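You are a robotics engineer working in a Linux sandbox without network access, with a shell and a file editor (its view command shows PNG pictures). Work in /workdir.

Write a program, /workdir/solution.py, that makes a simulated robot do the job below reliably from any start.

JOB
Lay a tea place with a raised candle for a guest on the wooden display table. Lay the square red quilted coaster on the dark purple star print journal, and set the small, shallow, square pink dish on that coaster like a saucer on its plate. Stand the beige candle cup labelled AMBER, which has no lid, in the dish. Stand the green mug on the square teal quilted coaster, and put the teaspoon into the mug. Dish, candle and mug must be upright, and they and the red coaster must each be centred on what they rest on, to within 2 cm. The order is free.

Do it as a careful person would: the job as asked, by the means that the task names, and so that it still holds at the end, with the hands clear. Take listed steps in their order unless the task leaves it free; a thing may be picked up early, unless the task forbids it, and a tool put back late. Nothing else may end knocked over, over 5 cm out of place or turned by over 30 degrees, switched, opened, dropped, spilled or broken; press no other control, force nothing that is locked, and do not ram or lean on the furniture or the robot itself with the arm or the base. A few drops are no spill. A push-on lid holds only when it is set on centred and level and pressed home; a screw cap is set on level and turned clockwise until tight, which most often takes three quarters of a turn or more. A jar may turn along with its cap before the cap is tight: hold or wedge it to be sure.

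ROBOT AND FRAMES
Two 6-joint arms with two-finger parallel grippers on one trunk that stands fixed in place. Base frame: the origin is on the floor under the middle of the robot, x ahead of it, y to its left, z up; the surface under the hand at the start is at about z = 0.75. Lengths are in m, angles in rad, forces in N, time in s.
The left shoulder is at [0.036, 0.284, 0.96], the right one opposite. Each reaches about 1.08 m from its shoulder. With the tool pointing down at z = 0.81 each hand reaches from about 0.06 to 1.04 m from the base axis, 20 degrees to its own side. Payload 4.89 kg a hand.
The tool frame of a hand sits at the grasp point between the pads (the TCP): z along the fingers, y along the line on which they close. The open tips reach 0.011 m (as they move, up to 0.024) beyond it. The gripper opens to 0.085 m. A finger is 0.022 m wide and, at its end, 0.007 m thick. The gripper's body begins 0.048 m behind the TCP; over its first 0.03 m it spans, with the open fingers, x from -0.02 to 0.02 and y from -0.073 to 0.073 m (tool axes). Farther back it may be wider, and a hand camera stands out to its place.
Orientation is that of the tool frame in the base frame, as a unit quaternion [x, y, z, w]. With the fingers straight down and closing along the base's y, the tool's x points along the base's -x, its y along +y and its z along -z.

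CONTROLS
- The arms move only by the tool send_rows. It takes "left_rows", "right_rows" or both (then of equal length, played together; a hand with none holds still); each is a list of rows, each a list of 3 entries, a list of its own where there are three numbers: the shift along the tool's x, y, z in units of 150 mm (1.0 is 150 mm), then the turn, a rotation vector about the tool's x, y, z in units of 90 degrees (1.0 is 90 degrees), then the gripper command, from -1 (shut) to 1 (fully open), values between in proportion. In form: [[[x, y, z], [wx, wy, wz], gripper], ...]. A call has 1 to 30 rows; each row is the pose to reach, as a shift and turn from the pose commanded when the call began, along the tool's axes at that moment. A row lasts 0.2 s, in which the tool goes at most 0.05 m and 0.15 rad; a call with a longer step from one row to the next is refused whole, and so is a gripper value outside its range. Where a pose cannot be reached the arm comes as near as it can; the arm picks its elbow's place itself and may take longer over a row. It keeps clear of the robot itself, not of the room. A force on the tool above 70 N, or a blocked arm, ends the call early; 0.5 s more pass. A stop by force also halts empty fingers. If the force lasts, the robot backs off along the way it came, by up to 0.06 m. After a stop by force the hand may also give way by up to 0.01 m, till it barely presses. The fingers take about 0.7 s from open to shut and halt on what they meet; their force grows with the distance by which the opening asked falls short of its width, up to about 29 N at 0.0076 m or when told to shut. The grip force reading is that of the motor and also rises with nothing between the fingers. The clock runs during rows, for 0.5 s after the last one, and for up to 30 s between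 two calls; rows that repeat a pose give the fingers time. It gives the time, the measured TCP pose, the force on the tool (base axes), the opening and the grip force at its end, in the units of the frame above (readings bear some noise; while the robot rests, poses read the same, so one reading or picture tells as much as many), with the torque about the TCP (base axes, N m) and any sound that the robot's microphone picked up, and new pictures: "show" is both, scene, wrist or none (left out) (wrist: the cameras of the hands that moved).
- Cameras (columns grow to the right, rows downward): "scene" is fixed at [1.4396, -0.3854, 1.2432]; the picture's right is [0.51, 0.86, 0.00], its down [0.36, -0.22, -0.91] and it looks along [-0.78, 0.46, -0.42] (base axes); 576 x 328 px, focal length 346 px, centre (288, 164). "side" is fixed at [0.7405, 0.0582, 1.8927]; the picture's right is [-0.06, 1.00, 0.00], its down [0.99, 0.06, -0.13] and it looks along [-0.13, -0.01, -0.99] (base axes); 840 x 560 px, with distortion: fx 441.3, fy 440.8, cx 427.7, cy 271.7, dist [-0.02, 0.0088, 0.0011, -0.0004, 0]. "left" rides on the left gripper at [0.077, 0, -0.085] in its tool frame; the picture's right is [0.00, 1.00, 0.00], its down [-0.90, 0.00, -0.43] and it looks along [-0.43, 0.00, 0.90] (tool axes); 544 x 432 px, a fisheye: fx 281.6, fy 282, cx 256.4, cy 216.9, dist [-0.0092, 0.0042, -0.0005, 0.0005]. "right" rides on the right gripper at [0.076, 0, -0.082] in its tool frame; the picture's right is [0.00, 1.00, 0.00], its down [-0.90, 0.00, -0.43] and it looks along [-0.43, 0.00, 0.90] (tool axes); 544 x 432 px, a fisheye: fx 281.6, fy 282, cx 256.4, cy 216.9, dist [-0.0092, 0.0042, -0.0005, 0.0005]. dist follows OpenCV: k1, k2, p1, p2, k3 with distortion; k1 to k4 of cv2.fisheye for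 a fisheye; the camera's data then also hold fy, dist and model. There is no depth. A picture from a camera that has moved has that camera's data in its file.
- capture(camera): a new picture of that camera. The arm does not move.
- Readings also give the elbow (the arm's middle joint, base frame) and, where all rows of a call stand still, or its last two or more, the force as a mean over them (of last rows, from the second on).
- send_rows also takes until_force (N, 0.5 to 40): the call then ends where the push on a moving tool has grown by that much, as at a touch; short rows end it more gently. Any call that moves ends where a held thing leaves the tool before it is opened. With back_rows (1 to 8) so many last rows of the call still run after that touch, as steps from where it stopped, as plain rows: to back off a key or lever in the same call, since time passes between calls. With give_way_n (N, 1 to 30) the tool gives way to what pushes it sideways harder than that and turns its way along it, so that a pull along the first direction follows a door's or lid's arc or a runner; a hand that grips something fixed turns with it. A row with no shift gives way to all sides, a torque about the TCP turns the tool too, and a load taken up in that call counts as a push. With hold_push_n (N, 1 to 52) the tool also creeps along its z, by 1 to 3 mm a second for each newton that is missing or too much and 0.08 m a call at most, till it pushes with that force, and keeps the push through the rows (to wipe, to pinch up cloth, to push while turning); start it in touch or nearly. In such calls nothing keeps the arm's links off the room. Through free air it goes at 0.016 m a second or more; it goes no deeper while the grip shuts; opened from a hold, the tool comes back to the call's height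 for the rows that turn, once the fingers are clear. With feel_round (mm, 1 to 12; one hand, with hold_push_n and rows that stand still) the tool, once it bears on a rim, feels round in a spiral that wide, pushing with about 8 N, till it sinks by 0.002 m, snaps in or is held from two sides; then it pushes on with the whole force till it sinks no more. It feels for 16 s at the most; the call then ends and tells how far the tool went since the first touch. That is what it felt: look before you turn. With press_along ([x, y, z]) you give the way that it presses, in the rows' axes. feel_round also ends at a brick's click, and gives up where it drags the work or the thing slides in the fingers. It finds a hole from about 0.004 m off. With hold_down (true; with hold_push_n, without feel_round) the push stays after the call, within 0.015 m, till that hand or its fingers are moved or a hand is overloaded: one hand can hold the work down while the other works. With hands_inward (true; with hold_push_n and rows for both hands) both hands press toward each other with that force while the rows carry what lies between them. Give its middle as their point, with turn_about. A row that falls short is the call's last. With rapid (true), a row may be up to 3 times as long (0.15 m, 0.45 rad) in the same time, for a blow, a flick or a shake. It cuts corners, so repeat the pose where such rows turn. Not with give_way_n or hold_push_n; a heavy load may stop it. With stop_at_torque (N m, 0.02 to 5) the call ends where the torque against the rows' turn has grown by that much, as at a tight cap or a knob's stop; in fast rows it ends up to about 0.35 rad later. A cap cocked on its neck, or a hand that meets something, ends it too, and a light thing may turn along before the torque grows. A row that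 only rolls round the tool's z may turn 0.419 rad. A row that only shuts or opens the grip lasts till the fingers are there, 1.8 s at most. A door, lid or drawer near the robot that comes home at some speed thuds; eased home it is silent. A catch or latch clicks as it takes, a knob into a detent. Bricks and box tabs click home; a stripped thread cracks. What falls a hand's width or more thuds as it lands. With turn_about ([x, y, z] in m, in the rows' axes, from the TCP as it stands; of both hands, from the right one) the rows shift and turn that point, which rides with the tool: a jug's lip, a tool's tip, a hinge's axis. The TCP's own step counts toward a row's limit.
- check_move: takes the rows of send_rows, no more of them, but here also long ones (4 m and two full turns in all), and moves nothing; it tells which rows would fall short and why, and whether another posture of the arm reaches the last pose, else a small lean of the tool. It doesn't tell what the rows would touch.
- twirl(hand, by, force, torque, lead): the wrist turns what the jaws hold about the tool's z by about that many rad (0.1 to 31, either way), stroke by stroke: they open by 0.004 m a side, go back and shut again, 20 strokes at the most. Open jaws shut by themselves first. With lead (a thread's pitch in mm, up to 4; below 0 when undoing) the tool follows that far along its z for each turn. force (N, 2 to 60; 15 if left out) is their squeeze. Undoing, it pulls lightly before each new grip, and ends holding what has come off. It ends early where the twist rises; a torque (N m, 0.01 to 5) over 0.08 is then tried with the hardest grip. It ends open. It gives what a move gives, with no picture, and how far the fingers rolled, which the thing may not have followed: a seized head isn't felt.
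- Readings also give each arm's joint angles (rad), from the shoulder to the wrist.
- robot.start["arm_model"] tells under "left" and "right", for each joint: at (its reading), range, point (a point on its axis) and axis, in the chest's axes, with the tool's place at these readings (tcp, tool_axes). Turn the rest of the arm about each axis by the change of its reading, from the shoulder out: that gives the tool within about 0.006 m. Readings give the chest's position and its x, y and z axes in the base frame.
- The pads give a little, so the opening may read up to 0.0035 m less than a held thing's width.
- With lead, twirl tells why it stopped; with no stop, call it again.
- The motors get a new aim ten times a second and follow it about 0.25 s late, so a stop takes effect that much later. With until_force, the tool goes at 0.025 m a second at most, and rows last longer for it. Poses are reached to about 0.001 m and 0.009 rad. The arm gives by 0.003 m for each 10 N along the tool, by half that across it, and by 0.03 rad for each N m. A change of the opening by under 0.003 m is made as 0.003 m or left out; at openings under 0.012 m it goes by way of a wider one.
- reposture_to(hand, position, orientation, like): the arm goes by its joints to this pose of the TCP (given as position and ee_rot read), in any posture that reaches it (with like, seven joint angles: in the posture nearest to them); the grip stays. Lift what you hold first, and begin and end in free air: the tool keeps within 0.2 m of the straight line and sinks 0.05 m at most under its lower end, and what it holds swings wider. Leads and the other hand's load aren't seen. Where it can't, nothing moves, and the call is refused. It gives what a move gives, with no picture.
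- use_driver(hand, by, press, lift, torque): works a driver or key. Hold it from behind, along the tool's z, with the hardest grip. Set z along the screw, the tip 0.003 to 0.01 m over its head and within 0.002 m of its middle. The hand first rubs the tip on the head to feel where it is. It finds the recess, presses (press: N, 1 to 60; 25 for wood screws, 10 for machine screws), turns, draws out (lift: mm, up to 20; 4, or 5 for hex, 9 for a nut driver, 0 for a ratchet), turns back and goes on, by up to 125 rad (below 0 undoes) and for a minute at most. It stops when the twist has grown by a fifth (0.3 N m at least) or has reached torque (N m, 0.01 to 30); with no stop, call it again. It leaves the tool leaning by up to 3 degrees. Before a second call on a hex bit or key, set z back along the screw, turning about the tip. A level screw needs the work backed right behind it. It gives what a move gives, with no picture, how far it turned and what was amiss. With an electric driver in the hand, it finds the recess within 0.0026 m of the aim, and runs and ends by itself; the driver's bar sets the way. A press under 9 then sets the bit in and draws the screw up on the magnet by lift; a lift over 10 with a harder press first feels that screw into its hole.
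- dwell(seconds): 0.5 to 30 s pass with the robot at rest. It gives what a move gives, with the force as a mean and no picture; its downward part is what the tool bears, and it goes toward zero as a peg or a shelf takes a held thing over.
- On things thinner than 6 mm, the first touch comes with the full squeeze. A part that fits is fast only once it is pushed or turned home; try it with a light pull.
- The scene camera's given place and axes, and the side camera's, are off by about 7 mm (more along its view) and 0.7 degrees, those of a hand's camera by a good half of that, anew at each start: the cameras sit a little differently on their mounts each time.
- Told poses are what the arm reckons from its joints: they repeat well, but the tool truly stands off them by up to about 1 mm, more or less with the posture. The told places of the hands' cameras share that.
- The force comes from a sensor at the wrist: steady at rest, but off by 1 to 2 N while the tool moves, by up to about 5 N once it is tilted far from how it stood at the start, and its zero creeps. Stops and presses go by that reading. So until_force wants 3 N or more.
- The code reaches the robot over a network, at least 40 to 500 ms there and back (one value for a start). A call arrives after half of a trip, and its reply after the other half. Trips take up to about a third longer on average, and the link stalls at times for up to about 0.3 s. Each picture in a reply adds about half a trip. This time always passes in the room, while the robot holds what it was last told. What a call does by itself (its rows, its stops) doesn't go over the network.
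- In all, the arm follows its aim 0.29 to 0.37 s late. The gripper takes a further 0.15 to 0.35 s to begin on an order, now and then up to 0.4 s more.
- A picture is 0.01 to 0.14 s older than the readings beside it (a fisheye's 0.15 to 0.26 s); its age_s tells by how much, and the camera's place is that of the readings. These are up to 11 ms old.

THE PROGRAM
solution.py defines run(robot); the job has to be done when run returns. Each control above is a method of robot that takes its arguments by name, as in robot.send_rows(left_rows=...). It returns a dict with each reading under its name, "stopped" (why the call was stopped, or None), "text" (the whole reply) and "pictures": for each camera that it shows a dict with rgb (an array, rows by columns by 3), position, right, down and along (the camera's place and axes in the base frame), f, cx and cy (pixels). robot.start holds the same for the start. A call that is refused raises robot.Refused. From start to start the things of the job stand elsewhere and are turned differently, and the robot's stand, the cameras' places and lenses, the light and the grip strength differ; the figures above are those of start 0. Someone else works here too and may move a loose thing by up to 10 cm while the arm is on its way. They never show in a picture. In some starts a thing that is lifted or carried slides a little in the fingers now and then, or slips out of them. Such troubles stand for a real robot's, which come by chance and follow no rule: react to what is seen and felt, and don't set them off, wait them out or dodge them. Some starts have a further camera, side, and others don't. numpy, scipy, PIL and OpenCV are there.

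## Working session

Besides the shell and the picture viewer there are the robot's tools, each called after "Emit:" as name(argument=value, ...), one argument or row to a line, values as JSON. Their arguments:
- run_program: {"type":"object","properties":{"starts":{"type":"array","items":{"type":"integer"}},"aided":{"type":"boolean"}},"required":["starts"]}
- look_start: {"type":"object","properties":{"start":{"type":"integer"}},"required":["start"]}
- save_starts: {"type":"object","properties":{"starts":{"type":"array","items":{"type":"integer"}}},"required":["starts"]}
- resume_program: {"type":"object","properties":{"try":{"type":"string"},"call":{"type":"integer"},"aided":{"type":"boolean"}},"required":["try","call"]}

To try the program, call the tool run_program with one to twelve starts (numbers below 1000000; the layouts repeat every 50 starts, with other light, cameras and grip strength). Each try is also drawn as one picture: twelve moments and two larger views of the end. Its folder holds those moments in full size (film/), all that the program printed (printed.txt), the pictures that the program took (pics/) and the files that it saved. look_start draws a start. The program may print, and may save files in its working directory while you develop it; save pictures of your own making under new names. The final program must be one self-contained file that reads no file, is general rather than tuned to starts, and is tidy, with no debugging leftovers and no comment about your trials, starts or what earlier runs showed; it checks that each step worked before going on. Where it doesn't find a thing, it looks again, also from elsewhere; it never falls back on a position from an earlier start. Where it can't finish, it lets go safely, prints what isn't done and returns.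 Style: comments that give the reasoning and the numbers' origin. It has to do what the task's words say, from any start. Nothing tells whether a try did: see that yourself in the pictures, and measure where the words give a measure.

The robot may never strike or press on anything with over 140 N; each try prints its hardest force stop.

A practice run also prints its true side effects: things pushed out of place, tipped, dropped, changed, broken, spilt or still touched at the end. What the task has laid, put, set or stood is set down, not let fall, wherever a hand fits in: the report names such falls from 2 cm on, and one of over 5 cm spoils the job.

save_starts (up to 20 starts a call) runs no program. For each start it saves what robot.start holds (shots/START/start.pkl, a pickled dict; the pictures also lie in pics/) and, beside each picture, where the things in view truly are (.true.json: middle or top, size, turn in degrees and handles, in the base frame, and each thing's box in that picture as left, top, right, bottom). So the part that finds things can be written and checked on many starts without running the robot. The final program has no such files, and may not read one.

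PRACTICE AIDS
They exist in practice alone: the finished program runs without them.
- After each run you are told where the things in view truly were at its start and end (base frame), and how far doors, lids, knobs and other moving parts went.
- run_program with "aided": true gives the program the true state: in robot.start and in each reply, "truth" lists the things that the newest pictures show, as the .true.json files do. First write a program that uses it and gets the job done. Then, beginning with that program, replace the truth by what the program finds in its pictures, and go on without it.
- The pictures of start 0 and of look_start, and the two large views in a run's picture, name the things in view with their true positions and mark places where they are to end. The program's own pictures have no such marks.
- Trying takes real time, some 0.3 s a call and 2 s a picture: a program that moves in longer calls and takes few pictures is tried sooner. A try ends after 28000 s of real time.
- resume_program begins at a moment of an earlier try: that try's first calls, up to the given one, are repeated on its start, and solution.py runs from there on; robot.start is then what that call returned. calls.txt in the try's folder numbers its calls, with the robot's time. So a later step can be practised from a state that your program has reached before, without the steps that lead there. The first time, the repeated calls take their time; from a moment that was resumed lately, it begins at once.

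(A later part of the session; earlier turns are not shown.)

Emit:
run_program(
  starts=[79,80,81,82,83,84,85,86,87],
)

```text
start 79: the program ran to its end; ended at 625 s after 268 calls; force stops 0; side effects: none; picture: runs/039_start79/film.png
truly, at the start (base frame, m): quilted blossom print coaster middle [0.424, 0.166, 0.752], turned 12.0 degrees; cloth-bound star print journal middle [0.62, 0.19, 0.758], turned -90.0 degrees; pin dish middle [0.979, -0.042, 0.761], turned -87.0 degrees; scented candle middle [0.88, 0.148, 0.794], turned 116.0 degrees; mug middle [0.578, 0.003, 0.797], turned -90.0 degrees; quilted tiger print coaster middle [0.374, -0.008, 0.752], turned -93.0 degrees; teaspoon middle [0.393, -0.187, 0.757], turned 82.0 degrees; folded orange grove print pyjama shorts middle [0.466, 0.449, 0.802], turned -92.0 degrees; folded orange grove print pyjama shorts middle [0.461, 0.446, 0.781], turned -90.0 degrees; ticket roll middle [0.65, -0.1, 0.778], turned -90.0 degrees; quilted tiger print clutch middle [0.791, 0.511, 1.034], turned -93.0 degrees; folded orange grove print pyjama shorts middle [0.456, 0.449, 0.76], turned -92.0 degrees; thank-you card middle [0.64, -0.25, 0.75], turned -88.0 degrees; thank-you card middle [0.64, -0.36, 0.75], turned -92.0 degrees
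truly, at the end (base frame, m): quilted blossom print coaster middle [0.618, 0.19, 0.768], turned 0.0 degrees; cloth-bound star print journal middle [0.62, 0.19, 0.758], turned -90.0 degrees; pin dish middle [0.618, 0.19, 0.782], turned -90.0 degrees; scented candle middle [0.617, 0.19, 0.819], turned 147.0 degrees; mug middle [0.373, -0.017, 0.802], turned -94.0 degrees; quilted tiger print coaster middle [0.374, -0.008, 0.752], turned -93.0 degrees; teaspoon middle [0.373, -0.016, 0.823], turned 86.0 degrees; folded orange grove print pyjama shorts middle [0.466, 0.449, 0.802], turned -92.0 degrees; folded orange grove print pyjama shorts middle [0.461, 0.446, 0.781], turned -90.0 degrees; folded orange grove print pyjama shorts middle [0.456, 0.449, 0.76], turned -92.0 degrees; quilted tiger print clutch middle [0.791, 0.511, 1.034], turned -93.0 degrees; gift tag middle [0.61, -0.51, 0.75], turned -90.0 degrees
truly, parts that move: embossing press lever turns from 0 (shut) to 58 (open) degrees: -0 at the start, -0 to -0 on the way, -0 at the end; ticket printer print key slides from 0 (shut) to 2 (open) mm: -0 at the start, -0 to -0 on the way, -0 at the end; ticket printer lid turns from 0 (shut) to 105 (open) degrees: -0 at the start, -0 to -0 on the way, -0 at the end; ticket printer power dial turns from 0 (shut) to 90 (open) degrees: 0 at the start, 0 to 0 on the way, 0 at the end; embossing press ram slides from 0 (shut) to 27 (open) mm: -0 at the start, -0 to -0 on the way, -0 at the end
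mug: something has been moved
pink dish: stopped in row 7 (right hand): the held thing left the tool
mug: it has slid too far in the fingers
The tea place is laid.

start 80: the program ran to its end; ended at 476 s after 217 calls; force stops 0; side effects: none; picture: runs/039_start80/film.png
truly, at the start (base frame, m): quilted blossom print coaster middle [0.45, 0.14, 0.752], turned -90.0 degrees; cloth-bound star print journal middle [0.67, 0.14, 0.758], turned -90.0 degrees; pin dish middle [0.869, -0.026, 0.761], turned -91.0 degrees; scented candle middle [0.83, 0.11, 0.794], turned 94.0 degrees; mug middle [0.735, -0.034, 0.797], turned -90.0 degrees; quilted tiger print coaster middle [0.499, -0.024, 0.752], turned -169.0 degrees; teaspoon middle [0.436, -0.362, 0.757], turned -64.0 degrees; folded orange grove print pyjama shorts middle [0.516, 0.399, 0.802], turned -92.0 degrees; folded orange grove print pyjama shorts middle [0.511, 0.396, 0.781], turned -90.0 degrees; folded orange grove print pyjama shorts middle [0.506, 0.399, 0.76], turned -92.0 degrees; quilted tiger print clutch middle [0.841, 0.461, 1.034], turned -93.0 degrees; ticket roll middle [0.7, -0.15, 0.778], turned -90.0 degrees
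truly, at the end (base frame, m): quilted blossom print coaster middle [0.67, 0.142, 0.768], turned -105.0 degrees; cloth-bound star print journal middle [0.67, 0.14, 0.758], turned -90.0 degrees; pin dish middle [0.671, 0.141, 0.782], turned -105.0 degrees; scented candle middle [0.672, 0.14, 0.819], turned 94.0 degrees; mug middle [0.493, -0.032, 0.802], turned -127.0 degrees; quilted tiger print coaster middle [0.499, -0.024, 0.752], turned -169.0 degrees; teaspoon middle [0.495, -0.032, 0.823], turned 56.0 degrees; folded orange grove print pyjama shorts middle [0.516, 0.399, 0.802], turned -92.0 degrees; folded orange grove print pyjama shorts middle [0.511, 0.396, 0.781], turned -90.0 degrees; folded orange grove print pyjama shorts middle [0.506, 0.399, 0.76], turned -92.0 degrees; folded orange grove print pyjama top middle [0.574, 0.711, 0.829], turned -92.0 degrees
truly, parts that move: ticket printer print key slides from 0 (shut) to 2 (open) mm: -0 at the start, -0 to -0 on the way, -0 at the end; ticket printer lid turns from 0 (shut) to 105 (open) degrees: -0 at the start, -0 to -0 on the way, -0 at the end; ticket printer power dial turns from 0 (shut) to 90 (open) degrees: 0 at the start, 0 to 0 on the way, 0 at the end
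The tea place is laid.

start 81: the program ran to its end; ended at 571 s after 266 calls; force stops 0; side effects: none; picture: runs/039_start81/film.png
truly, at the start (base frame, m): quilted blossom print coaster middle [0.45, 0.15, 0.752], turned -79.0 degrees; cloth-bound star print journal middle [0.677, 0.124, 0.758], turned 41.0 degrees; pin dish middle [0.931, -0.07, 0.761], turned -92.0 degrees; scented candle middle [1.012, 0.09, 0.794], turned 94.0 degrees; mug middle [0.602, -0.09, 0.797], turned -90.0 degrees; quilted tiger print coaster middle [0.47, -0.05, 0.752], turned -90.0 degrees; teaspoon middle [0.539, -0.266, 0.757], turned -144.0 degrees; quilted tiger print clutch middle [0.841, 0.461, 1.034], turned -93.0 degrees; folded orange grove print pyjama shorts middle [0.516, 0.399, 0.802], turned -92.0 degrees; ticket roll middle [0.7, -0.15, 0.778], turned -90.0 degrees; folded orange grove print pyjama shorts middle [0.511, 0.396, 0.781], turned -90.0 degrees; quilted tiger print tote bag middle [0.926, 0.468, 1.053], turned -93.0 degrees; thank-you card middle [0.69, -0.3, 0.75], turned -88.0 degrees; folded orange grove print pyjama shorts middle [0.506, 0.399, 0.76], turned -92.0 degrees; star print scrunchie middle [0.744, 0.498, 0.765], turned -90.0 degrees; thank-you card middle [0.69, -0.41, 0.75], turned -92.0 degrees
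truly, at the end (base frame, m): quilted blossom print coaster middle [0.676, 0.124, 0.768], turned -49.0 degrees; cloth-bound star print journal middle [0.677, 0.124, 0.758], turned 41.0 degrees; pin dish middle [0.677, 0.124, 0.782], turned -49.0 degrees; scented candle middle [0.677, 0.124, 0.819], turned 76.0 degrees; mug middle [0.469, -0.06, 0.802], turned -93.0 degrees; quilted tiger print coaster middle [0.47, -0.05, 0.752], turned -90.0 degrees; teaspoon middle [0.471, -0.024, 0.823], turned -93.0 degrees; folded orange grove print pyjama shorts middle [0.516, 0.399, 0.802], turned -92.0 degrees; folded orange grove print pyjama shorts middle [0.511, 0.396, 0.781], turned -90.0 degrees; folded orange grove print pyjama shorts middle [0.506, 0.399, 0.76], turned -92.0 degrees; folded orange grove print pyjama top middle [0.574, 0.711, 0.829], turned -92.0 degrees
truly, parts that move: ticket printer print key slides from 0 (shut) to 2 (open) mm: -0 at the start, -0 to -0 on the way, -0 at the end; ticket printer lid turns from 0 (shut) to 105 (open) degrees: -0 at the start, -0 to -0 on the way, -0 at the end; ticket printer power dial turns from 0 (shut) to 90 (open) degrees: 0 at the start, 0 to 0 on the way, 0 at the end; embossing press lever turns from 0 (shut) to 58 (open) degrees: -0 at the start, -0 to -0 on the way, -0 at the end; embossing press ram slides from 0 (shut) to 27 (open) mm: -0 at the start, -0 to -0 on the way, -0 at the end
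The tea place is laid.

start 82: the program ran to its end; ended at 520 s after 241 calls; force stops 0; side effects: none; picture: runs/039_start82/film.png
truly, at the start (base frame, m): quilted blossom print coaster middle [0.432, 0.249, 0.752], turned 139.0 degrees; cloth-bound star print journal middle [0.649, 0.2, 0.758], turned 93.0 degrees; pin dish middle [0.866, 0.03, 0.761], turned -6.0 degrees; scented candle middle [0.897, 0.169, 0.794], turned -146.0 degrees; mug middle [0.619, 0.059, 0.797], turned -90.0 degrees; quilted tiger print coaster middle [0.454, -0.005, 0.752], turned 132.0 degrees; teaspoon middle [0.406, -0.258, 0.757], turned -119.0 degrees; folded orange grove print pyjama shorts middle [0.516, 0.499, 0.802], turned -92.0 degrees; thank-you card middle [0.69, -0.2, 0.75], turned -88.0 degrees; folded orange grove print pyjama shorts middle [0.511, 0.496, 0.781], turned -90.0 degrees; ticket roll middle [0.7, -0.05, 0.778], turned -90.0 degrees; thank-you card middle [0.69, -0.31, 0.75], turned -92.0 degrees; folded orange grove print pyjama shorts middle [0.506, 0.499, 0.76], turned -92.0 degrees
truly, at the end (base frame, m): quilted blossom print coaster middle [0.647, 0.201, 0.768], turned 93.0 degrees; cloth-bound star print journal middle [0.649, 0.2, 0.758], turned 93.0 degrees; pin dish middle [0.646, 0.2, 0.782], turned 3.0 degrees; scented candle middle [0.647, 0.201, 0.819], turned -113.0 degrees; mug middle [0.452, -0.014, 0.802], turned -108.0 degrees; quilted tiger print coaster middle [0.454, -0.005, 0.752], turned 132.0 degrees; teaspoon middle [0.461, 0.021, 0.824], turned -109.0 degrees; folded orange grove print pyjama shorts middle [0.516, 0.499, 0.802], turned -92.0 degrees; folded orange grove print pyjama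 shorts middle [0.511, 0.496, 0.781], turned -90.0 degrees; folded orange grove print pyjama shorts middle [0.506, 0.499, 0.76], turned -92.0 degrees
truly, parts that move: ticket printer print key slides from 0 (shut) to 2 (open) mm: -0 at the start, -0 to -0 on the way, -0 at the end; ticket printer lid turns from 0 (shut) to 105 (open) degrees: -0 at the start, -0 to -0 on the way, -0 at the end; ticket printer power dial turns from 0 (shut) to 90 (open) degrees: 0 at the start, 0 to 0 on the way, 0 at the end
red coaster: the fingers did not come down beside it
The tea place is laid.

start 83: the program ran to its end; ended at 601 s after 290 calls; force stops 0; side effects: none; picture: runs/039_start83/film.png
truly, at the start (base frame, m): quilted blossom print coaster middle [0.485, 0.22, 0.752], turned 92.0 degrees; cloth-bound star print journal middle [0.732, 0.202, 0.758], turned -84.0 degrees; pin dish middle [1.013, -0.044, 0.761], turned -96.0 degrees; scented candle middle [0.949, 0.161, 0.794], turned 173.0 degrees; mug middle [0.706, 0.011, 0.797], turned -90.0 degrees; quilted tiger print coaster middle [0.54, 0.021, 0.752], turned -16.0 degrees; teaspoon middle [0.542, -0.241, 0.757], turned -130.0 degrees; folded orange grove print pyjama shorts middle [0.566, 0.449, 0.802], turned -92.0 degrees; folded orange grove print pyjama shorts middle [0.561, 0.446, 0.781], turned -90.0 degrees; ticket roll middle [0.75, -0.1, 0.778], turned -90.0 degrees; folded orange grove print pyjama shorts middle [0.556, 0.449, 0.76], turned -92.0 degrees; quilted tiger print clutch middle [0.891, 0.511, 1.034], turned -93.0 degrees; thank-you card middle [0.74, -0.25, 0.75], turned -88.0 degrees; thank-you card middle [0.74, -0.36, 0.75], turned -92.0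 degrees
truly, at the end (base frame, m): quilted blossom print coaster middle [0.731, 0.202, 0.768], turned 6.0 degrees; cloth-bound star print journal middle [0.732, 0.202, 0.758], turned -84.0 degrees; pin dish middle [0.732, 0.201, 0.782], turned -84.0 degrees; scented candle middle [0.733, 0.202, 0.819], turned -170.0 degrees; mug middle [0.535, 0.013, 0.802], turned -121.0 degrees; quilted tiger print coaster middle [0.54, 0.021, 0.752], turned -16.0 degrees; teaspoon middle [0.553, 0.043, 0.823], turned -123.0 degrees; folded orange grove print pyjama shorts middle [0.566, 0.449, 0.802], turned -92.0 degrees; folded orange grove print pyjama shorts middle [0.561, 0.446, 0.781], turned -90.0 degrees; folded orange grove print pyjama shorts middle [0.556, 0.449, 0.76], turned -92.0 degrees
truly, parts that move: ticket printer print key slides from 0 (shut) to 2 (open) mm: -0 at the start, -0 to -0 on the way, -0 at the end; ticket printer lid turns from 0 (shut) to 105 (open) degrees: -0 at the start, -0 to -0 on the way, -0 at the end; ticket printer power dial turns from 0 (shut) to 90 (open) degrees: 0 at the start, 0 to 0 on the way, 0 at the end; embossing press lever turns from 0 (shut) to 58 (open) degrees: -0 at the start, -0 to -0 on the way, -0 at the end; embossing press ram slides from 0 (shut) to 27 (open) mm: -0 at the start, -0 to -0 on the way, -0 at the end
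red coaster: the fingers did not come down beside it
teaspoon: stopped in row 6 (right hand): the held thing left the tool
The tea place is laid.

start 84: the program ran to its end; ended at 535 s after 231 calls; force stops 0; side effects: none; picture: runs/039_start84/film.png
truly, at the start (base frame, m): quilted blossom print coaster middle [0.336, 0.123, 0.752], turned -10.0 degrees; cloth-bound star print journal middle [0.56, 0.13, 0.758], turned 5.0 degrees; pin dish middle [0.827, -0.043, 0.761], turned -78.0 degrees; scented candle middle [0.934, 0.121, 0.794], turned 84.0 degrees; mug middle [0.489, -0.036, 0.797], turned -90.0 degrees; quilted tiger print coaster middle [0.284, -0.192, 0.752], turned -177.0 degrees; teaspoon middle [0.481, -0.228, 0.757], turned 7.0 degrees; embossing press lever middle [0.806, -0.46, 1.013], turned to -0.0 degrees (shut 0.0, open 58.0); ticket printer print key middle [0.816, -0.268, 0.842], slid to -0.0 (shut 0.0, open 0.002); embossing press ram middle [0.82, -0.46, 0.824], slid to -0.0 (shut 0.0, open 0.027); quilted tiger print clutch middle [0.691, 0.461, 1.034], turned -93.0 degrees; security tag pin middle [0.665, -0.392, 0.765], turned -90.0 degrees; security tag middle [0.665, -0.4, 0.76], turned -90.0 degrees; security tag pin middle [0.664, -0.472, 0.765], turned -84.0 degrees; brass tag tray middle [0.665, -0.44, 0.759], turned -90.0 degrees; ticket printer power dial middle [0.86, -0.3, 0.8], turned to 0.0 degrees (shut 0.0, open 90.0)
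truly, at the end (base frame, m): quilted blossom print coaster middle [0.56, 0.13, 0.768], turned -25.0 degrees; cloth-bound star print journal middle [0.56, 0.13, 0.758], turned 5.0 degrees; pin dish middle [0.56, 0.13, 0.782], turned -25.0 degrees; scented candle middle [0.561, 0.13, 0.819], turned 44.0 degrees; mug middle [0.278, -0.199, 0.802], turned -132.0 degrees; quilted tiger print coaster middle [0.284, -0.192, 0.752], turned -177.0 degrees; teaspoon middle [0.279, -0.199, 0.823], turned 47.0 degrees; folded orange grove print pyjama shorts middle [0.366, 0.399, 0.802], turned -92.0 degrees; folded orange grove print pyjama shorts middle [0.361, 0.396, 0.781], turned -90.0 degrees; quilted tiger print clutch middle [0.691, 0.461, 1.034], turned -93.0 degrees; folded orange grove print pyjama shorts middle [0.356, 0.399, 0.76], turned -92.0 degrees; folded orange grove print pyjama top middle [0.424, 0.711, 0.829], turned -92.0 degrees; folded orange grove print pyjama top middle [0.419, 0.714, 0.806], turned -94.0 degrees; thank-you card middle [0.54, -0.41, 0.75], turned -92.0 degrees; gift tag middle [0.51, -0.56, 0.75], turned -90.0 degrees; star print scrunchie middle [0.594, 0.498, 0.765], turned -90.0 degrees
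truly, parts that move: embossing press lever turns from 0 (shut) to 58 (open) degrees: -0 at the start, -0 to -0 on the way, -0 at the end; ticket printer print key slides from 0 (shut) to 2 (open) mm: -0 at the start, -0 to -0 on the way, -0 at the end; embossing press ram slides from 0 (shut) to 27 (open) mm: -0 at the start, -0 to -0 on the way, -0 at the end; ticket printer power dial turns from 0 (shut) to 90 (open) degrees: 0 at the start, 0 to 0 on the way, 0 at the end; ticket printer lid turns from 0 (shut) to 105 (open) degrees: -0 at the start, -0 to -0 on the way, -0 at the end
The tea place is laid.

start 85: the program ran to its end; ended at 498 s after 239 calls; force stops 0; side effects: none; picture: runs/039_start85/film.png
truly, at the start (base frame, m): quilted blossom print coaster middle [0.431, 0.148, 0.752], turned -17.0 degrees; cloth-bound star print journal middle [0.66, 0.078, 0.758], turned -86.0 degrees; pin dish middle [0.901, -0.091, 0.761], turned 174.0 degrees; scented candle middle [0.921, 0.106, 0.794], turned -135.0 degrees; mug middle [0.614, -0.142, 0.797], turned -90.0 degrees; quilted tiger print coaster middle [0.47, -0.05, 0.752], turned -90.0 degrees; teaspoon middle [0.46, -0.31, 0.757], turned 142.0 degrees; quilted tiger print clutch middle [0.841, 0.461, 1.034], turned -93.0 degrees; folded orange grove print pyjama shorts middle [0.516, 0.399, 0.802], turned -92.0 degrees; thank-you card middle [0.69, -0.3, 0.75], turned -88.0 degrees; ticket roll middle [0.7, -0.15, 0.778], turned -90.0 degrees; folded orange grove print pyjama shorts middle [0.511, 0.396, 0.781], turned -90.0 degrees; thank-you card middle [0.69, -0.41, 0.75], turned -92.0 degrees; folded orange grove print pyjama shorts middle [0.506, 0.399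, 0.76], turned -92.0 degrees; security tag pin middle [0.815, -0.392, 0.765], turned -90.0 degrees
truly, at the end (base frame, m): quilted blossom print coaster middle [0.657, 0.079, 0.768], turned -40.0 degrees; cloth-bound star print journal middle [0.66, 0.078, 0.758], turned -86.0 degrees; pin dish middle [0.656, 0.079, 0.782], turned -130.0 degrees; scented candle middle [0.656, 0.08, 0.819], turned -106.0 degrees; mug middle [0.472, -0.062, 0.802], turned -78.0 degrees; quilted tiger print coaster middle [0.47, -0.05, 0.752], turned -90.0 degrees; teaspoon middle [0.472, -0.062, 0.823], turned 105.0 degrees; folded orange grove print pyjama shorts middle [0.516, 0.399, 0.802], turned -92.0 degrees; folded orange grove print pyjama shorts middle [0.511, 0.396, 0.781], turned -90.0 degrees; folded orange grove print pyjama shorts middle [0.506, 0.399, 0.76], turned -92.0 degrees; folded orange grove print pyjama top middle [0.574, 0.711, 0.829], turned -92.0 degrees
truly, parts that move: ticket printer print key slides from 0 (shut) to 2 (open) mm: -0 at the start, -0 to -0 on the way, -0 at the end; ticket printer lid turns from 0 (shut) to 105 (open) degrees: -0 at the start, -0 to -0 on the way, -0 at the end; ticket printer power dial turns from 0 (shut) to 90 (open) degrees: 0 at the start, 0 to 0 on the way, 0 at the end; embossing press lever turns from 0 (shut) to 58 (open) degrees: -0 at the start, -0 to -0 on the way, -0 at the end; embossing press ram slides from 0 (shut) to 27 (open) mm: -0 at the start, -0 to -0 on the way, -0 at the end
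candle: stopped in row 6 (left hand): the held thing left the tool
The tea place is laid.

start 86: the program ran to its end; ended at 484 s after 239 calls; force stops 0; side effects: none; picture: runs/039_start86/film.png
truly, at the start (base frame, m): quilted blossom print coaster middle [0.339, 0.297, 0.752], turned -66.0 degrees; cloth-bound star print journal middle [0.575, 0.271, 0.758], turned -160.0 degrees; pin dish middle [0.975, 0.054, 0.761], turned -80.0 degrees; scented candle middle [0.855, 0.233, 0.794], turned 2.0 degrees; mug middle [0.5, -0.027, 0.797], turned -90.0 degrees; quilted tiger print coaster middle [0.37, 0.1, 0.752], turned -90.0 degrees; teaspoon middle [0.403, -0.287, 0.757], turned 26.0 degrees; quilted tiger print clutch middle [0.741, 0.611, 1.034], turned -93.0 degrees; ticket roll middle [0.6, 0.0, 0.778], turned -90.0 degrees; thank-you card middle [0.59, -0.15, 0.75], turned -88.0 degrees; thank-you card middle [0.59, -0.26, 0.75], turned -92.0 degrees; quilted tiger print tote bag middle [0.826, 0.618, 1.053], turned -93.0 degrees; security tag pin middle [0.715, -0.242, 0.765], turned -90.0 degrees; embossing press lever middle [0.856, -0.31, 1.013], turned to -0.0 degrees (shut 0.0, open 58.0); security tag middle [0.715, -0.25, 0.76], turned -90.0 degrees; ticket printer print key middle [0.866, -0.118, 0.842], slid to -0.0 (shut 0.0, open 0.002)
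truly, at the end (base frame, m): quilted blossom print coaster middle [0.574, 0.271, 0.768], turned -70.0 degrees; cloth-bound star print journal middle [0.575, 0.271, 0.758], turned -160.0 degrees; pin dish middle [0.575, 0.271, 0.782], turned 20.0 degrees; scented candle middle [0.577, 0.27, 0.819], turned 37.0 degrees; mug middle [0.371, 0.09, 0.802], turned -90.0 degrees; quilted tiger print coaster middle [0.37, 0.1, 0.752], turned -90.0 degrees; teaspoon middle [0.367, 0.091, 0.823], turned 74.0 degrees; folded orange grove print pyjama shorts middle [0.416, 0.549, 0.802], turned -92.0 degrees; folded orange grove print pyjama shorts middle [0.411, 0.546, 0.781], turned -90.0 degrees; folded orange grove print pyjama shorts middle [0.406, 0.549, 0.76], turned -92.0 degrees; gift tag middle [0.56, -0.41, 0.75], turned -90.0 degrees; quilted tiger print clutch middle [0.741, 0.611, 1.034], turned -93.0 degrees; wrapped lemon print soap bar middle [0.58, -0.54, 0.765], turned -86.0 degrees
truly, parts that move: embossing press lever turns from 0 (shut) to 58 (open) degrees: -0 at the start, -0 to -0 on the way, -0 at the end; ticket printer print key slides from 0 (shut) to 2 (open) mm: -0 at the start, -0 to -0 on the way, -0 at the end; ticket printer lid turns from 0 (shut) to 105 (open) degrees: -0 at the start, -0 to -0 on the way, -0 at the end; ticket printer power dial turns from 0 (shut) to 90 (open) degrees: 0 at the start, 0 to 0 on the way, 0 at the end; embossing press ram slides from 0 (shut) to 27 (open) mm: -0 at the start, -0 to -0 on the way, -0 at the end
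The tea place is laid.

start 87: the program ran to its end; ended at 485 s after 212 calls; force stops 0; side effects: none; picture: runs/039_start87/film.png
truly, at the start (base frame, m): quilted blossom print coaster middle [0.384, 0.221, 0.752], turned 179.0 degrees; cloth-bound star print journal middle [0.621, 0.163, 0.758], turned -120.0 degrees; pin dish middle [0.838, 0.043, 0.761], turned 111.0 degrees; scented candle middle [0.836, 0.217, 0.794], turned 8.0 degrees; mug middle [0.56, -0.029, 0.797], turned -90.0 degrees; quilted tiger print coaster middle [0.4, 0.05, 0.752], turned -163.0 degrees; teaspoon middle [0.458, -0.31, 0.757], turned -103.0 degrees; quilted tiger print clutch middle [0.791, 0.561, 1.034], turned -93.0 degrees; folded orange grove print pyjama shorts middle [0.466, 0.499, 0.802], turned -92.0 degrees; folded orange grove print pyjama shorts middle [0.461, 0.496, 0.781], turned -90.0 degrees; quilted tiger print tote bag middle [0.876, 0.568, 1.053], turned -93.0 degrees; thank-you card middle [0.64, -0.2, 0.75], turned -88.0 degrees; folded orange grove print pyjama shorts middle [0.456, 0.499, 0.76], turned -92.0 degrees; thank-you card middle [0.64, -0.31, 0.75], turned -92.0 degrees; ticket roll middle [0.65, -0.05, 0.778], turned -90.0 degrees; star print scrunchie middle [0.694, 0.598, 0.765], turned -90.0 degrees
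truly, at the end (base frame, m): quilted blossom print coaster middle [0.618, 0.164, 0.768], turned 150.0 degrees; cloth-bound star print journal middle [0.621, 0.163, 0.758], turned -120.0 degrees; pin dish middle [0.618, 0.165, 0.782], turned 150.0 degrees; scented candle middle [0.617, 0.165, 0.819], turned 23.0 degrees; mug middle [0.4, 0.04, 0.802], turned -88.0 degrees; quilted tiger print coaster middle [0.4, 0.05, 0.752], turned -163.0 degrees; teaspoon middle [0.398, 0.075, 0.823], turned -90.0 degrees; folded orange grove print pyjama shorts middle [0.466, 0.499, 0.802], turned -92.0 degrees; folded orange grove print pyjama shorts middle [0.461, 0.496, 0.781], turned -90.0 degrees; folded orange grove print pyjama shorts middle [0.456, 0.499, 0.76], turned -92.0 degrees; gift tag middle [0.61, -0.46, 0.75], turned -90.0 degrees
truly, parts that move: embossing press lever turns from 0 (shut) to 58 (open) degrees: -0 at the start, -0 to -0 on the way, -0 at the end; ticket printer print key slides from 0 (shut) to 2 (open) mm: -0 at the start, -0 to -0 on the way, -0 at the end; ticket printer lid turns from 0 (shut) to 105 (open) degrees: -0 at the start, -0 to -0 on the way, -0 at the end; ticket printer power dial turns from 0 (shut) to 90 (open) degrees: 0 at the start, 0 to 0 on the way, 0 at the end
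The tea place is laid.
```

View /workdir/runs/039_start79/film.png

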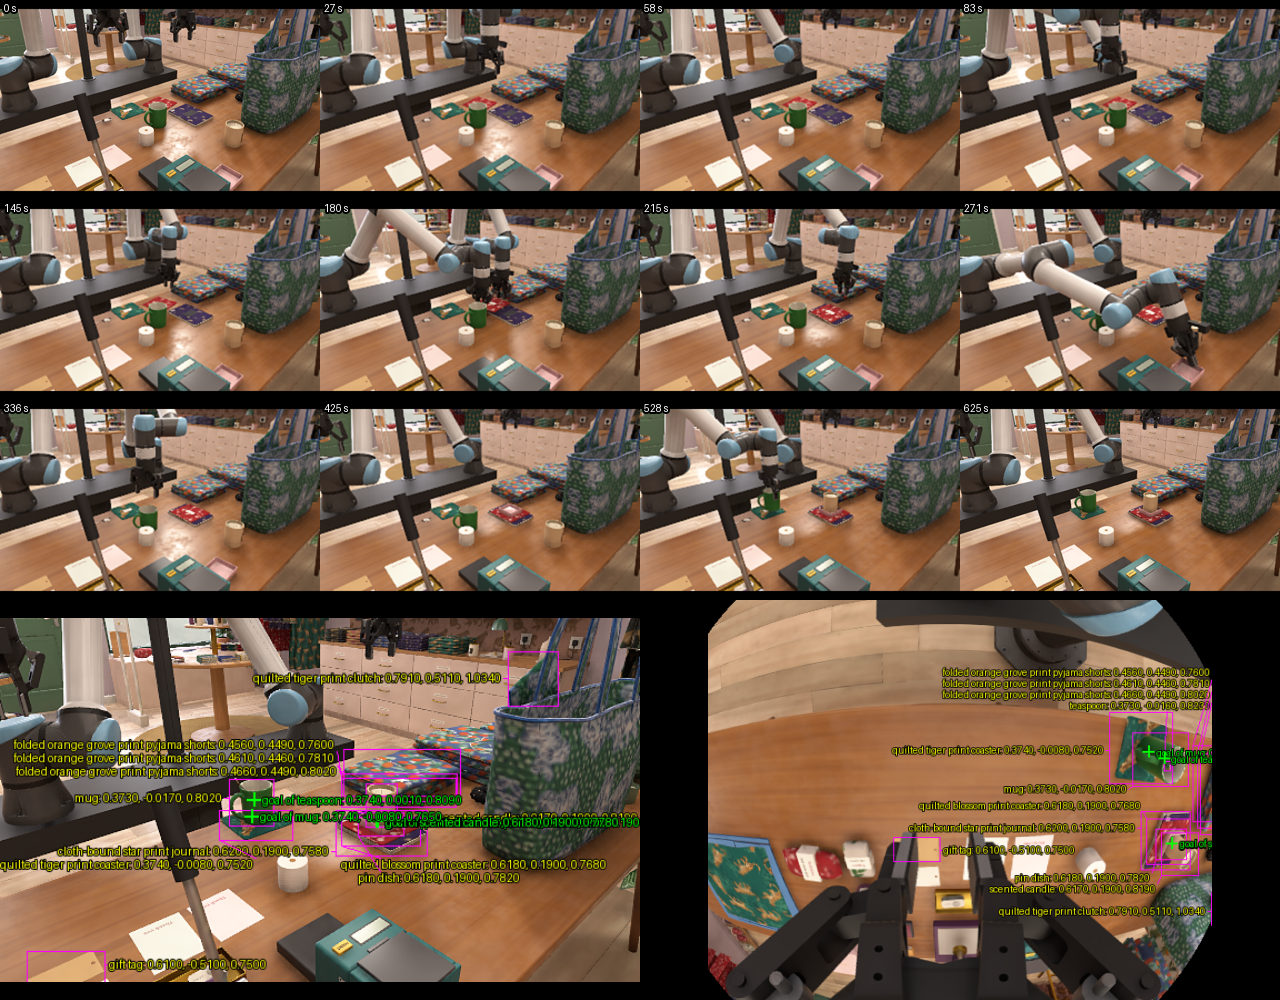

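```bash
cd /workdir; cmp solution.py dev/sol.py && md5sum solution.py; cp solution.py dev/sol_039.py; cat runs/039_start79/printed.txt; ls runs/039_start79
```

```text
ecff0f8aab17cc302588c739ddeff11f  solution.py
mug: something has been moved
pink dish: stopped in row 7 (right hand): the held thing left the tool
mug: it has slid too far in the fingers
The tea place is laid.
calls.txt
film
film.png
pics
printed.txt
solution.py
```

Emit:
run_program(
  starts=[40,41,42,43,44],
)

```text
start 40: the program ran to its end; ended at 450 s after 239 calls; force stops 0; side effects: none; picture: runs/040_start40/film.png
truly, at the start (base frame, m): quilted blossom print coaster middle [0.444, 0.184, 0.752], turned -119.0 degrees; cloth-bound star print journal middle [0.71, 0.294, 0.758], turned 5.0 degrees; pin dish middle [1.044, -0.041, 0.761], turned 154.0 degrees; scented candle middle [0.929, 0.097, 0.794], turned -118.0 degrees; mug middle [0.6, 0.013, 0.797], turned -90.0 degrees; quilted tiger print coaster middle [0.47, 0.0, 0.752], turned -90.0 degrees; teaspoon middle [0.557, -0.262, 0.757], turned -70.0 degrees; quilted tiger print clutch middle [0.841, 0.511, 1.034], turned -93.0 degrees; folded orange grove print pyjama shorts middle [0.516, 0.449, 0.802], turned -92.0 degrees; folded orange grove print pyjama shorts middle [0.511, 0.446, 0.781], turned -90.0 degrees; folded orange grove print pyjama shorts middle [0.506, 0.449, 0.76], turned -92.0 degrees; ticket roll middle [0.7, -0.1, 0.778], turned -90.0 degrees; thank-you card middle [0.69, -0.25, 0.75], turned -88.0 degrees; quilted tiger print tote bag middle [0.926, 0.518, 1.053], turned -93.0 degrees; star print scrunchie middle [0.744, 0.548, 0.765], turned -90.0 degrees; thank-you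 card middle [0.69, -0.36, 0.75], turned -92.0 degrees
truly, at the end (base frame, m): quilted blossom print coaster middle [0.709, 0.293, 0.768], turned 170.0 degrees; cloth-bound star print journal middle [0.71, 0.294, 0.758], turned 5.0 degrees; pin dish middle [0.709, 0.293, 0.782], turned 170.0 degrees; scented candle middle [0.71, 0.293, 0.819], turned -97.0 degrees; mug middle [0.467, -0.01, 0.802], turned -105.0 degrees; quilted tiger print coaster middle [0.47, 0.0, 0.752], turned -90.0 degrees; teaspoon middle [0.466, -0.009, 0.823], turned 75.0 degrees; folded orange grove print pyjama shorts middle [0.516, 0.449, 0.802], turned -92.0 degrees; folded orange grove print pyjama shorts middle [0.511, 0.446, 0.781], turned -90.0 degrees; folded orange grove print pyjama shorts middle [0.506, 0.449, 0.76], turned -92.0 degrees
truly, parts that move: ticket printer print key slides from 0 (shut) to 2 (open) mm: -0 at the start, -0 to -0 on the way, -0 at the end; ticket printer lid turns from 0 (shut) to 105 (open) degrees: -0 at the start, -0 to -0 on the way, -0 at the end; ticket printer power dial turns from 0 (shut) to 90 (open) degrees: 0 at the start, 0 to 0 on the way, 0 at the end; embossing press lever turns from 0 (shut) to 58 (open) degrees: -0 at the start, -0 to -0 on the way, -0 at the end; embossing press ram slides from 0 (shut) to 27 (open) mm: -0 at the start, -0 to -0 on the way, -0 at the end
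The tea place is laid.

start 41: the program ran to its end; ended at 528 s after 262 calls; force stops 0; side effects: none; picture: runs/040_start41/film.png
truly, at the start (base frame, m): quilted blossom print coaster middle [0.365, 0.235, 0.752], turned -2.0 degrees; cloth-bound star print journal middle [0.643, 0.225, 0.758], turned -12.0 degrees; pin dish middle [0.941, 0.048, 0.761], turned 24.0 degrees; scented candle middle [0.994, 0.171, 0.794], turned -38.0 degrees; mug middle [0.528, -0.141, 0.797], turned -90.0 degrees; quilted tiger print coaster middle [0.42, 0.05, 0.752], turned -90.0 degrees; teaspoon middle [0.363, -0.104, 0.757], turned 85.0 degrees; quilted tiger print clutch middle [0.791, 0.561, 1.034], turned -93.0 degrees; ticket roll middle [0.65, -0.05, 0.778], turned -90.0 degrees; thank-you card middle [0.64, -0.2, 0.75], turned -88.0 degrees; folded orange grove print pyjama shorts middle [0.466, 0.499, 0.802], turned -92.0 degrees; quilted tiger print tote bag middle [0.876, 0.568, 1.053], turned -93.0 degrees; thank-you card middle [0.64, -0.31, 0.75], turned -92.0 degrees; folded orange grove print pyjama shorts middle [0.461, 0.496, 0.781], turned -90.0 degrees; embossing press lever middle [0.906, -0.36, 1.013], turned to -0.0 degrees (shut 0.0, open 58.0); security tag pin middle [0.765, -0.292, 0.765], turned -90.0 degrees
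truly, at the end (base frame, m): quilted blossom print coaster middle [0.643, 0.224, 0.768], turned -12.0 degrees; cloth-bound star print journal middle [0.643, 0.225, 0.758], turned -12.0 degrees; pin dish middle [0.641, 0.225, 0.782], turned 77.0 degrees; scented candle middle [0.641, 0.226, 0.819], turned -18.0 degrees; mug middle [0.42, 0.039, 0.802], turned -90.0 degrees; quilted tiger print coaster middle [0.42, 0.05, 0.752], turned -90.0 degrees; teaspoon middle [0.421, 0.04, 0.823], turned 89.0 degrees; folded orange grove print pyjama shorts middle [0.466, 0.499, 0.802], turned -92.0 degrees; folded orange grove print pyjama shorts middle [0.461, 0.496, 0.781], turned -90.0 degrees; folded orange grove print pyjama shorts middle [0.456, 0.499, 0.76], turned -92.0 degrees; gift tag middle [0.61, -0.46, 0.75], turned -90.0 degrees
truly, parts that move: embossing press lever turns from 0 (shut) to 58 (open) degrees: -0 at the start, -0 to -0 on the way, -0 at the end; ticket printer print key slides from 0 (shut) to 2 (open) mm: -0 at the start, -0 to -0 on the way, -0 at the end; ticket printer lid turns from 0 (shut) to 105 (open) degrees: -0 at the start, -0 to -0 on the way, -0 at the end; ticket printer power dial turns from 0 (shut) to 90 (open) degrees: 0 at the start, 0 to 0 on the way, 0 at the end; embossing press ram slides from 0 (shut) to 27 (open) mm: -0 at the start, -0 to -0 on the way, -0 at the end
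candle: it has slid too far in the fingers
The tea place is laid.

start 42: the program ran to its end; ended at 459 s after 226 calls; force stops 0; side effects: none; picture: runs/040_start42/film.png
truly, at the start (base frame, m): quilted blossom print coaster middle [0.35, 0.19, 0.752], turned -90.0 degrees; cloth-bound star print journal middle [0.663, 0.092, 0.758], turned -169.0 degrees; pin dish middle [0.928, -0.049, 0.761], turned -113.0 degrees; scented candle middle [0.854, 0.113, 0.794], turned 89.0 degrees; mug middle [0.53, 0.003, 0.797], turned -90.0 degrees; quilted tiger print coaster middle [0.312, 0.022, 0.752], turned 89.0 degrees; teaspoon middle [0.464, -0.176, 0.757], turned 63.0 degrees; quilted tiger print clutch middle [0.741, 0.511, 1.034], turned -93.0 degrees; folded orange grove print pyjama shorts middle [0.416, 0.449, 0.802], turned -92.0 degrees; quilted tiger print tote bag middle [0.826, 0.518, 1.053], turned -93.0 degrees; folded orange grove print pyjama shorts middle [0.411, 0.446, 0.781], turned -90.0 degrees; folded orange grove print pyjama shorts middle [0.406, 0.449, 0.76], turned -92.0 degrees; ticket roll middle [0.6, -0.1, 0.778], turned -90.0 degrees; star print scrunchie middle [0.644, 0.548, 0.765], turned -90.0 degrees; thank-you card middle [0.59, -0.25, 0.75], turned -88.0 degrees; embossing press lever middle [0.856, -0.41, 1.013], turned to -0.0 degrees (shut 0.0, open 58.0)
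truly, at the end (base frame, m): quilted blossom print coaster middle [0.663, 0.094, 0.768], turned -124.0 degrees; cloth-bound star print journal middle [0.663, 0.092, 0.758], turned -169.0 degrees; pin dish middle [0.664, 0.094, 0.782], turned -124.0 degrees; scented candle middle [0.661, 0.095, 0.819], turned 55.0 degrees; mug middle [0.306, 0.013, 0.802], turned -121.0 degrees; quilted tiger print coaster middle [0.312, 0.022, 0.752], turned 89.0 degrees; teaspoon middle [0.308, 0.014, 0.822], turned 60.0 degrees; folded orange grove print pyjama shorts middle [0.416, 0.449, 0.802], turned -92.0 degrees; folded orange grove print pyjama shorts middle [0.411, 0.446, 0.781], turned -90.0 degrees; folded orange grove print pyjama shorts middle [0.406, 0.449, 0.76], turned -92.0 degrees; quilted tiger print clutch middle [0.741, 0.511, 1.034], turned -93.0 degrees; gift tag middle [0.56, -0.51, 0.75], turned -90.0 degrees; folded orange grove print pyjama top middle [0.474, 0.761, 0.829], turned -92.0 degrees; thank-you card middle [0.59, -0.36, 0.75], turned -92.0 degrees
truly, parts that move: embossing press lever turns from 0 (shut) to 58 (open) degrees: -0 at the start, -0 to -0 on the way, -0 at the end; ticket printer print key slides from 0 (shut) to 2 (open) mm: -0 at the start, -0 to -0 on the way, -0 at the end; ticket printer lid turns from 0 (shut) to 105 (open) degrees: -0 at the start, -0 to -0 on the way, -0 at the end; ticket printer power dial turns from 0 (shut) to 90 (open) degrees: 0 at the start, 0 to 0 on the way, 0 at the end; embossing press ram slides from 0 (shut) to 27 (open) mm: -0 at the start, -0 to -0 on the way, -0 at the end
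The tea place is laid.

start 43: the program ran to its end; ended at 442 s after 226 calls; force stops 0; side effects: none; picture: runs/040_start43/film.png
truly, at the start (base frame, m): quilted blossom print coaster middle [0.505, 0.211, 0.752], turned 3.0 degrees; cloth-bound star print journal middle [0.666, 0.188, 0.758], turned -7.0 degrees; pin dish middle [0.853, -0.031, 0.761], turned -123.0 degrees; scented candle middle [0.856, 0.153, 0.794], turned -116.0 degrees; mug middle [0.61, 0.006, 0.797], turned -90.0 degrees; quilted tiger print coaster middle [0.42, 0.0, 0.752], turned -90.0 degrees; teaspoon middle [0.52, -0.337, 0.757], turned 121.0 degrees; quilted tiger print clutch middle [0.791, 0.511, 1.034], turned -93.0 degrees; ticket roll middle [0.65, -0.1, 0.778], turned -90.0 degrees; thank-you card middle [0.64, -0.25, 0.75], turned -88.0 degrees; thank-you card middle [0.64, -0.36, 0.75], turned -92.0 degrees; folded orange grove print pyjama shorts middle [0.466, 0.449, 0.802], turned -92.0 degrees; security tag pin middle [0.765, -0.342, 0.765], turned -90.0 degrees; folded orange grove print pyjama shorts middle [0.461, 0.446, 0.781], turned -90.0 degrees; security tag middle [0.765, -0.35, 0.76], turned -90.0 degrees; quilted tiger print tote bag middle [0.876, 0.518, 1.053], turned -93.0 degrees
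truly, at the end (base frame, m): quilted blossom print coaster middle [0.664, 0.187, 0.768], turned -7.0 degrees; cloth-bound star print journal middle [0.666, 0.188, 0.758], turned -7.0 degrees; pin dish middle [0.664, 0.186, 0.782], turned -97.0 degrees; scented candle middle [0.665, 0.186, 0.819], turned -92.0 degrees; mug middle [0.415, -0.009, 0.802], turned -123.0 degrees; quilted tiger print coaster middle [0.42, 0.0, 0.752], turned -90.0 degrees; teaspoon middle [0.415, -0.008, 0.823], turned 60.0 degrees; folded orange grove print pyjama shorts middle [0.466, 0.449, 0.802], turned -92.0 degrees; folded orange grove print pyjama shorts middle [0.461, 0.446, 0.781], turned -90.0 degrees; folded orange grove print pyjama shorts middle [0.456, 0.449, 0.76], turned -92.0 degrees; quilted tiger print clutch middle [0.791, 0.511, 1.034], turned -93.0 degrees; gift tag middle [0.61, -0.51, 0.75], turned -90.0 degrees
truly, parts that move: embossing press lever turns from 0 (shut) to 58 (open) degrees: -0 at the start, -0 to -0 on the way, -0 at the end; ticket printer print key slides from 0 (shut) to 2 (open) mm: -0 at the start, -0 to -0 on the way, -0 at the end; ticket printer lid turns from 0 (shut) to 105 (open) degrees: -0 at the start, -0 to -0 on the way, -0 at the end; ticket printer power dial turns from 0 (shut) to 90 (open) degrees: 0 at the start, 0 to 0 on the way, 0 at the end; embossing press ram slides from 0 (shut) to 27 (open) mm: -0 at the start, -0 to -0 on the way, -0 at the end
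The tea place is laid.

start 44: the program ran to its end; ended at 458 s after 232 calls; force stops 0; side effects: none; picture: runs/040_start44/film.png
truly, at the start (base frame, m): quilted blossom print coaster middle [0.4, 0.19, 0.752], turned -90.0 degrees; cloth-bound star print journal middle [0.6, 0.186, 0.758], turned -110.0 degrees; pin dish middle [0.768, 0.01, 0.761], turned 143.0 degrees; scented candle middle [0.981, 0.151, 0.794], turned -147.0 degrees; mug middle [0.649, 0.009, 0.797], turned -90.0 degrees; quilted tiger print coaster middle [0.393, 0.029, 0.752], turned -93.0 degrees; teaspoon middle [0.423, -0.214, 0.757], turned 72.0 degrees; quilted tiger print clutch middle [0.791, 0.511, 1.034], turned -93.0 degrees; ticket roll middle [0.65, -0.1, 0.778], turned -90.0 degrees; quilted tiger print tote bag middle [0.876, 0.518, 1.053], turned -93.0 degrees; thank-you card middle [0.64, -0.25, 0.75], turned -88.0 degrees; embossing press lever middle [0.906, -0.41, 1.013], turned to -0.0 degrees (shut 0.0, open 58.0); folded orange grove print pyjama shorts middle [0.466, 0.449, 0.802], turned -92.0 degrees; security tag pin middle [0.765, -0.342, 0.765], turned -90.0 degrees; ticket printer print key middle [0.916, -0.218, 0.842], slid to -0.0 (shut 0.0, open 0.002); thank-you card middle [0.64, -0.36, 0.75], turned -92.0 degrees
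truly, at the end (base frame, m): quilted blossom print coaster middle [0.599, 0.188, 0.768], turned -110.0 degrees; cloth-bound star print journal middle [0.6, 0.186, 0.758], turned -110.0 degrees; pin dish middle [0.599, 0.187, 0.782], turned 159.0 degrees; scented candle middle [0.598, 0.185, 0.819], turned -123.0 degrees; mug middle [0.39, 0.02, 0.802], turned -108.0 degrees; quilted tiger print coaster middle [0.393, 0.029, 0.752], turned -93.0 degrees; teaspoon middle [0.391, 0.021, 0.823], turned 71.0 degrees; folded orange grove print pyjama shorts middle [0.466, 0.449, 0.802], turned -92.0 degrees; folded orange grove print pyjama shorts middle [0.461, 0.446, 0.781], turned -90.0 degrees; folded orange grove print pyjama shorts middle [0.456, 0.449, 0.76], turned -92.0 degrees; quilted tiger print clutch middle [0.791, 0.511, 1.034], turned -93.0 degrees
truly, parts that move: embossing press lever turns from 0 (shut) to 58 (open) degrees: -0 at the start, -0 to -0 on the way, -0 at the end; ticket printer print key slides from 0 (shut) to 2 (open) mm: -0 at the start, -0 to -0 on the way, -0 at the end; ticket printer lid turns from 0 (shut) to 105 (open) degrees: -0 at the start, -0 to -0 on the way, -0 at the end; ticket printer power dial turns from 0 (shut) to 90 (open) degrees: 0 at the start, 0 to 0 on the way, 0 at the end
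The tea place is laid.
```

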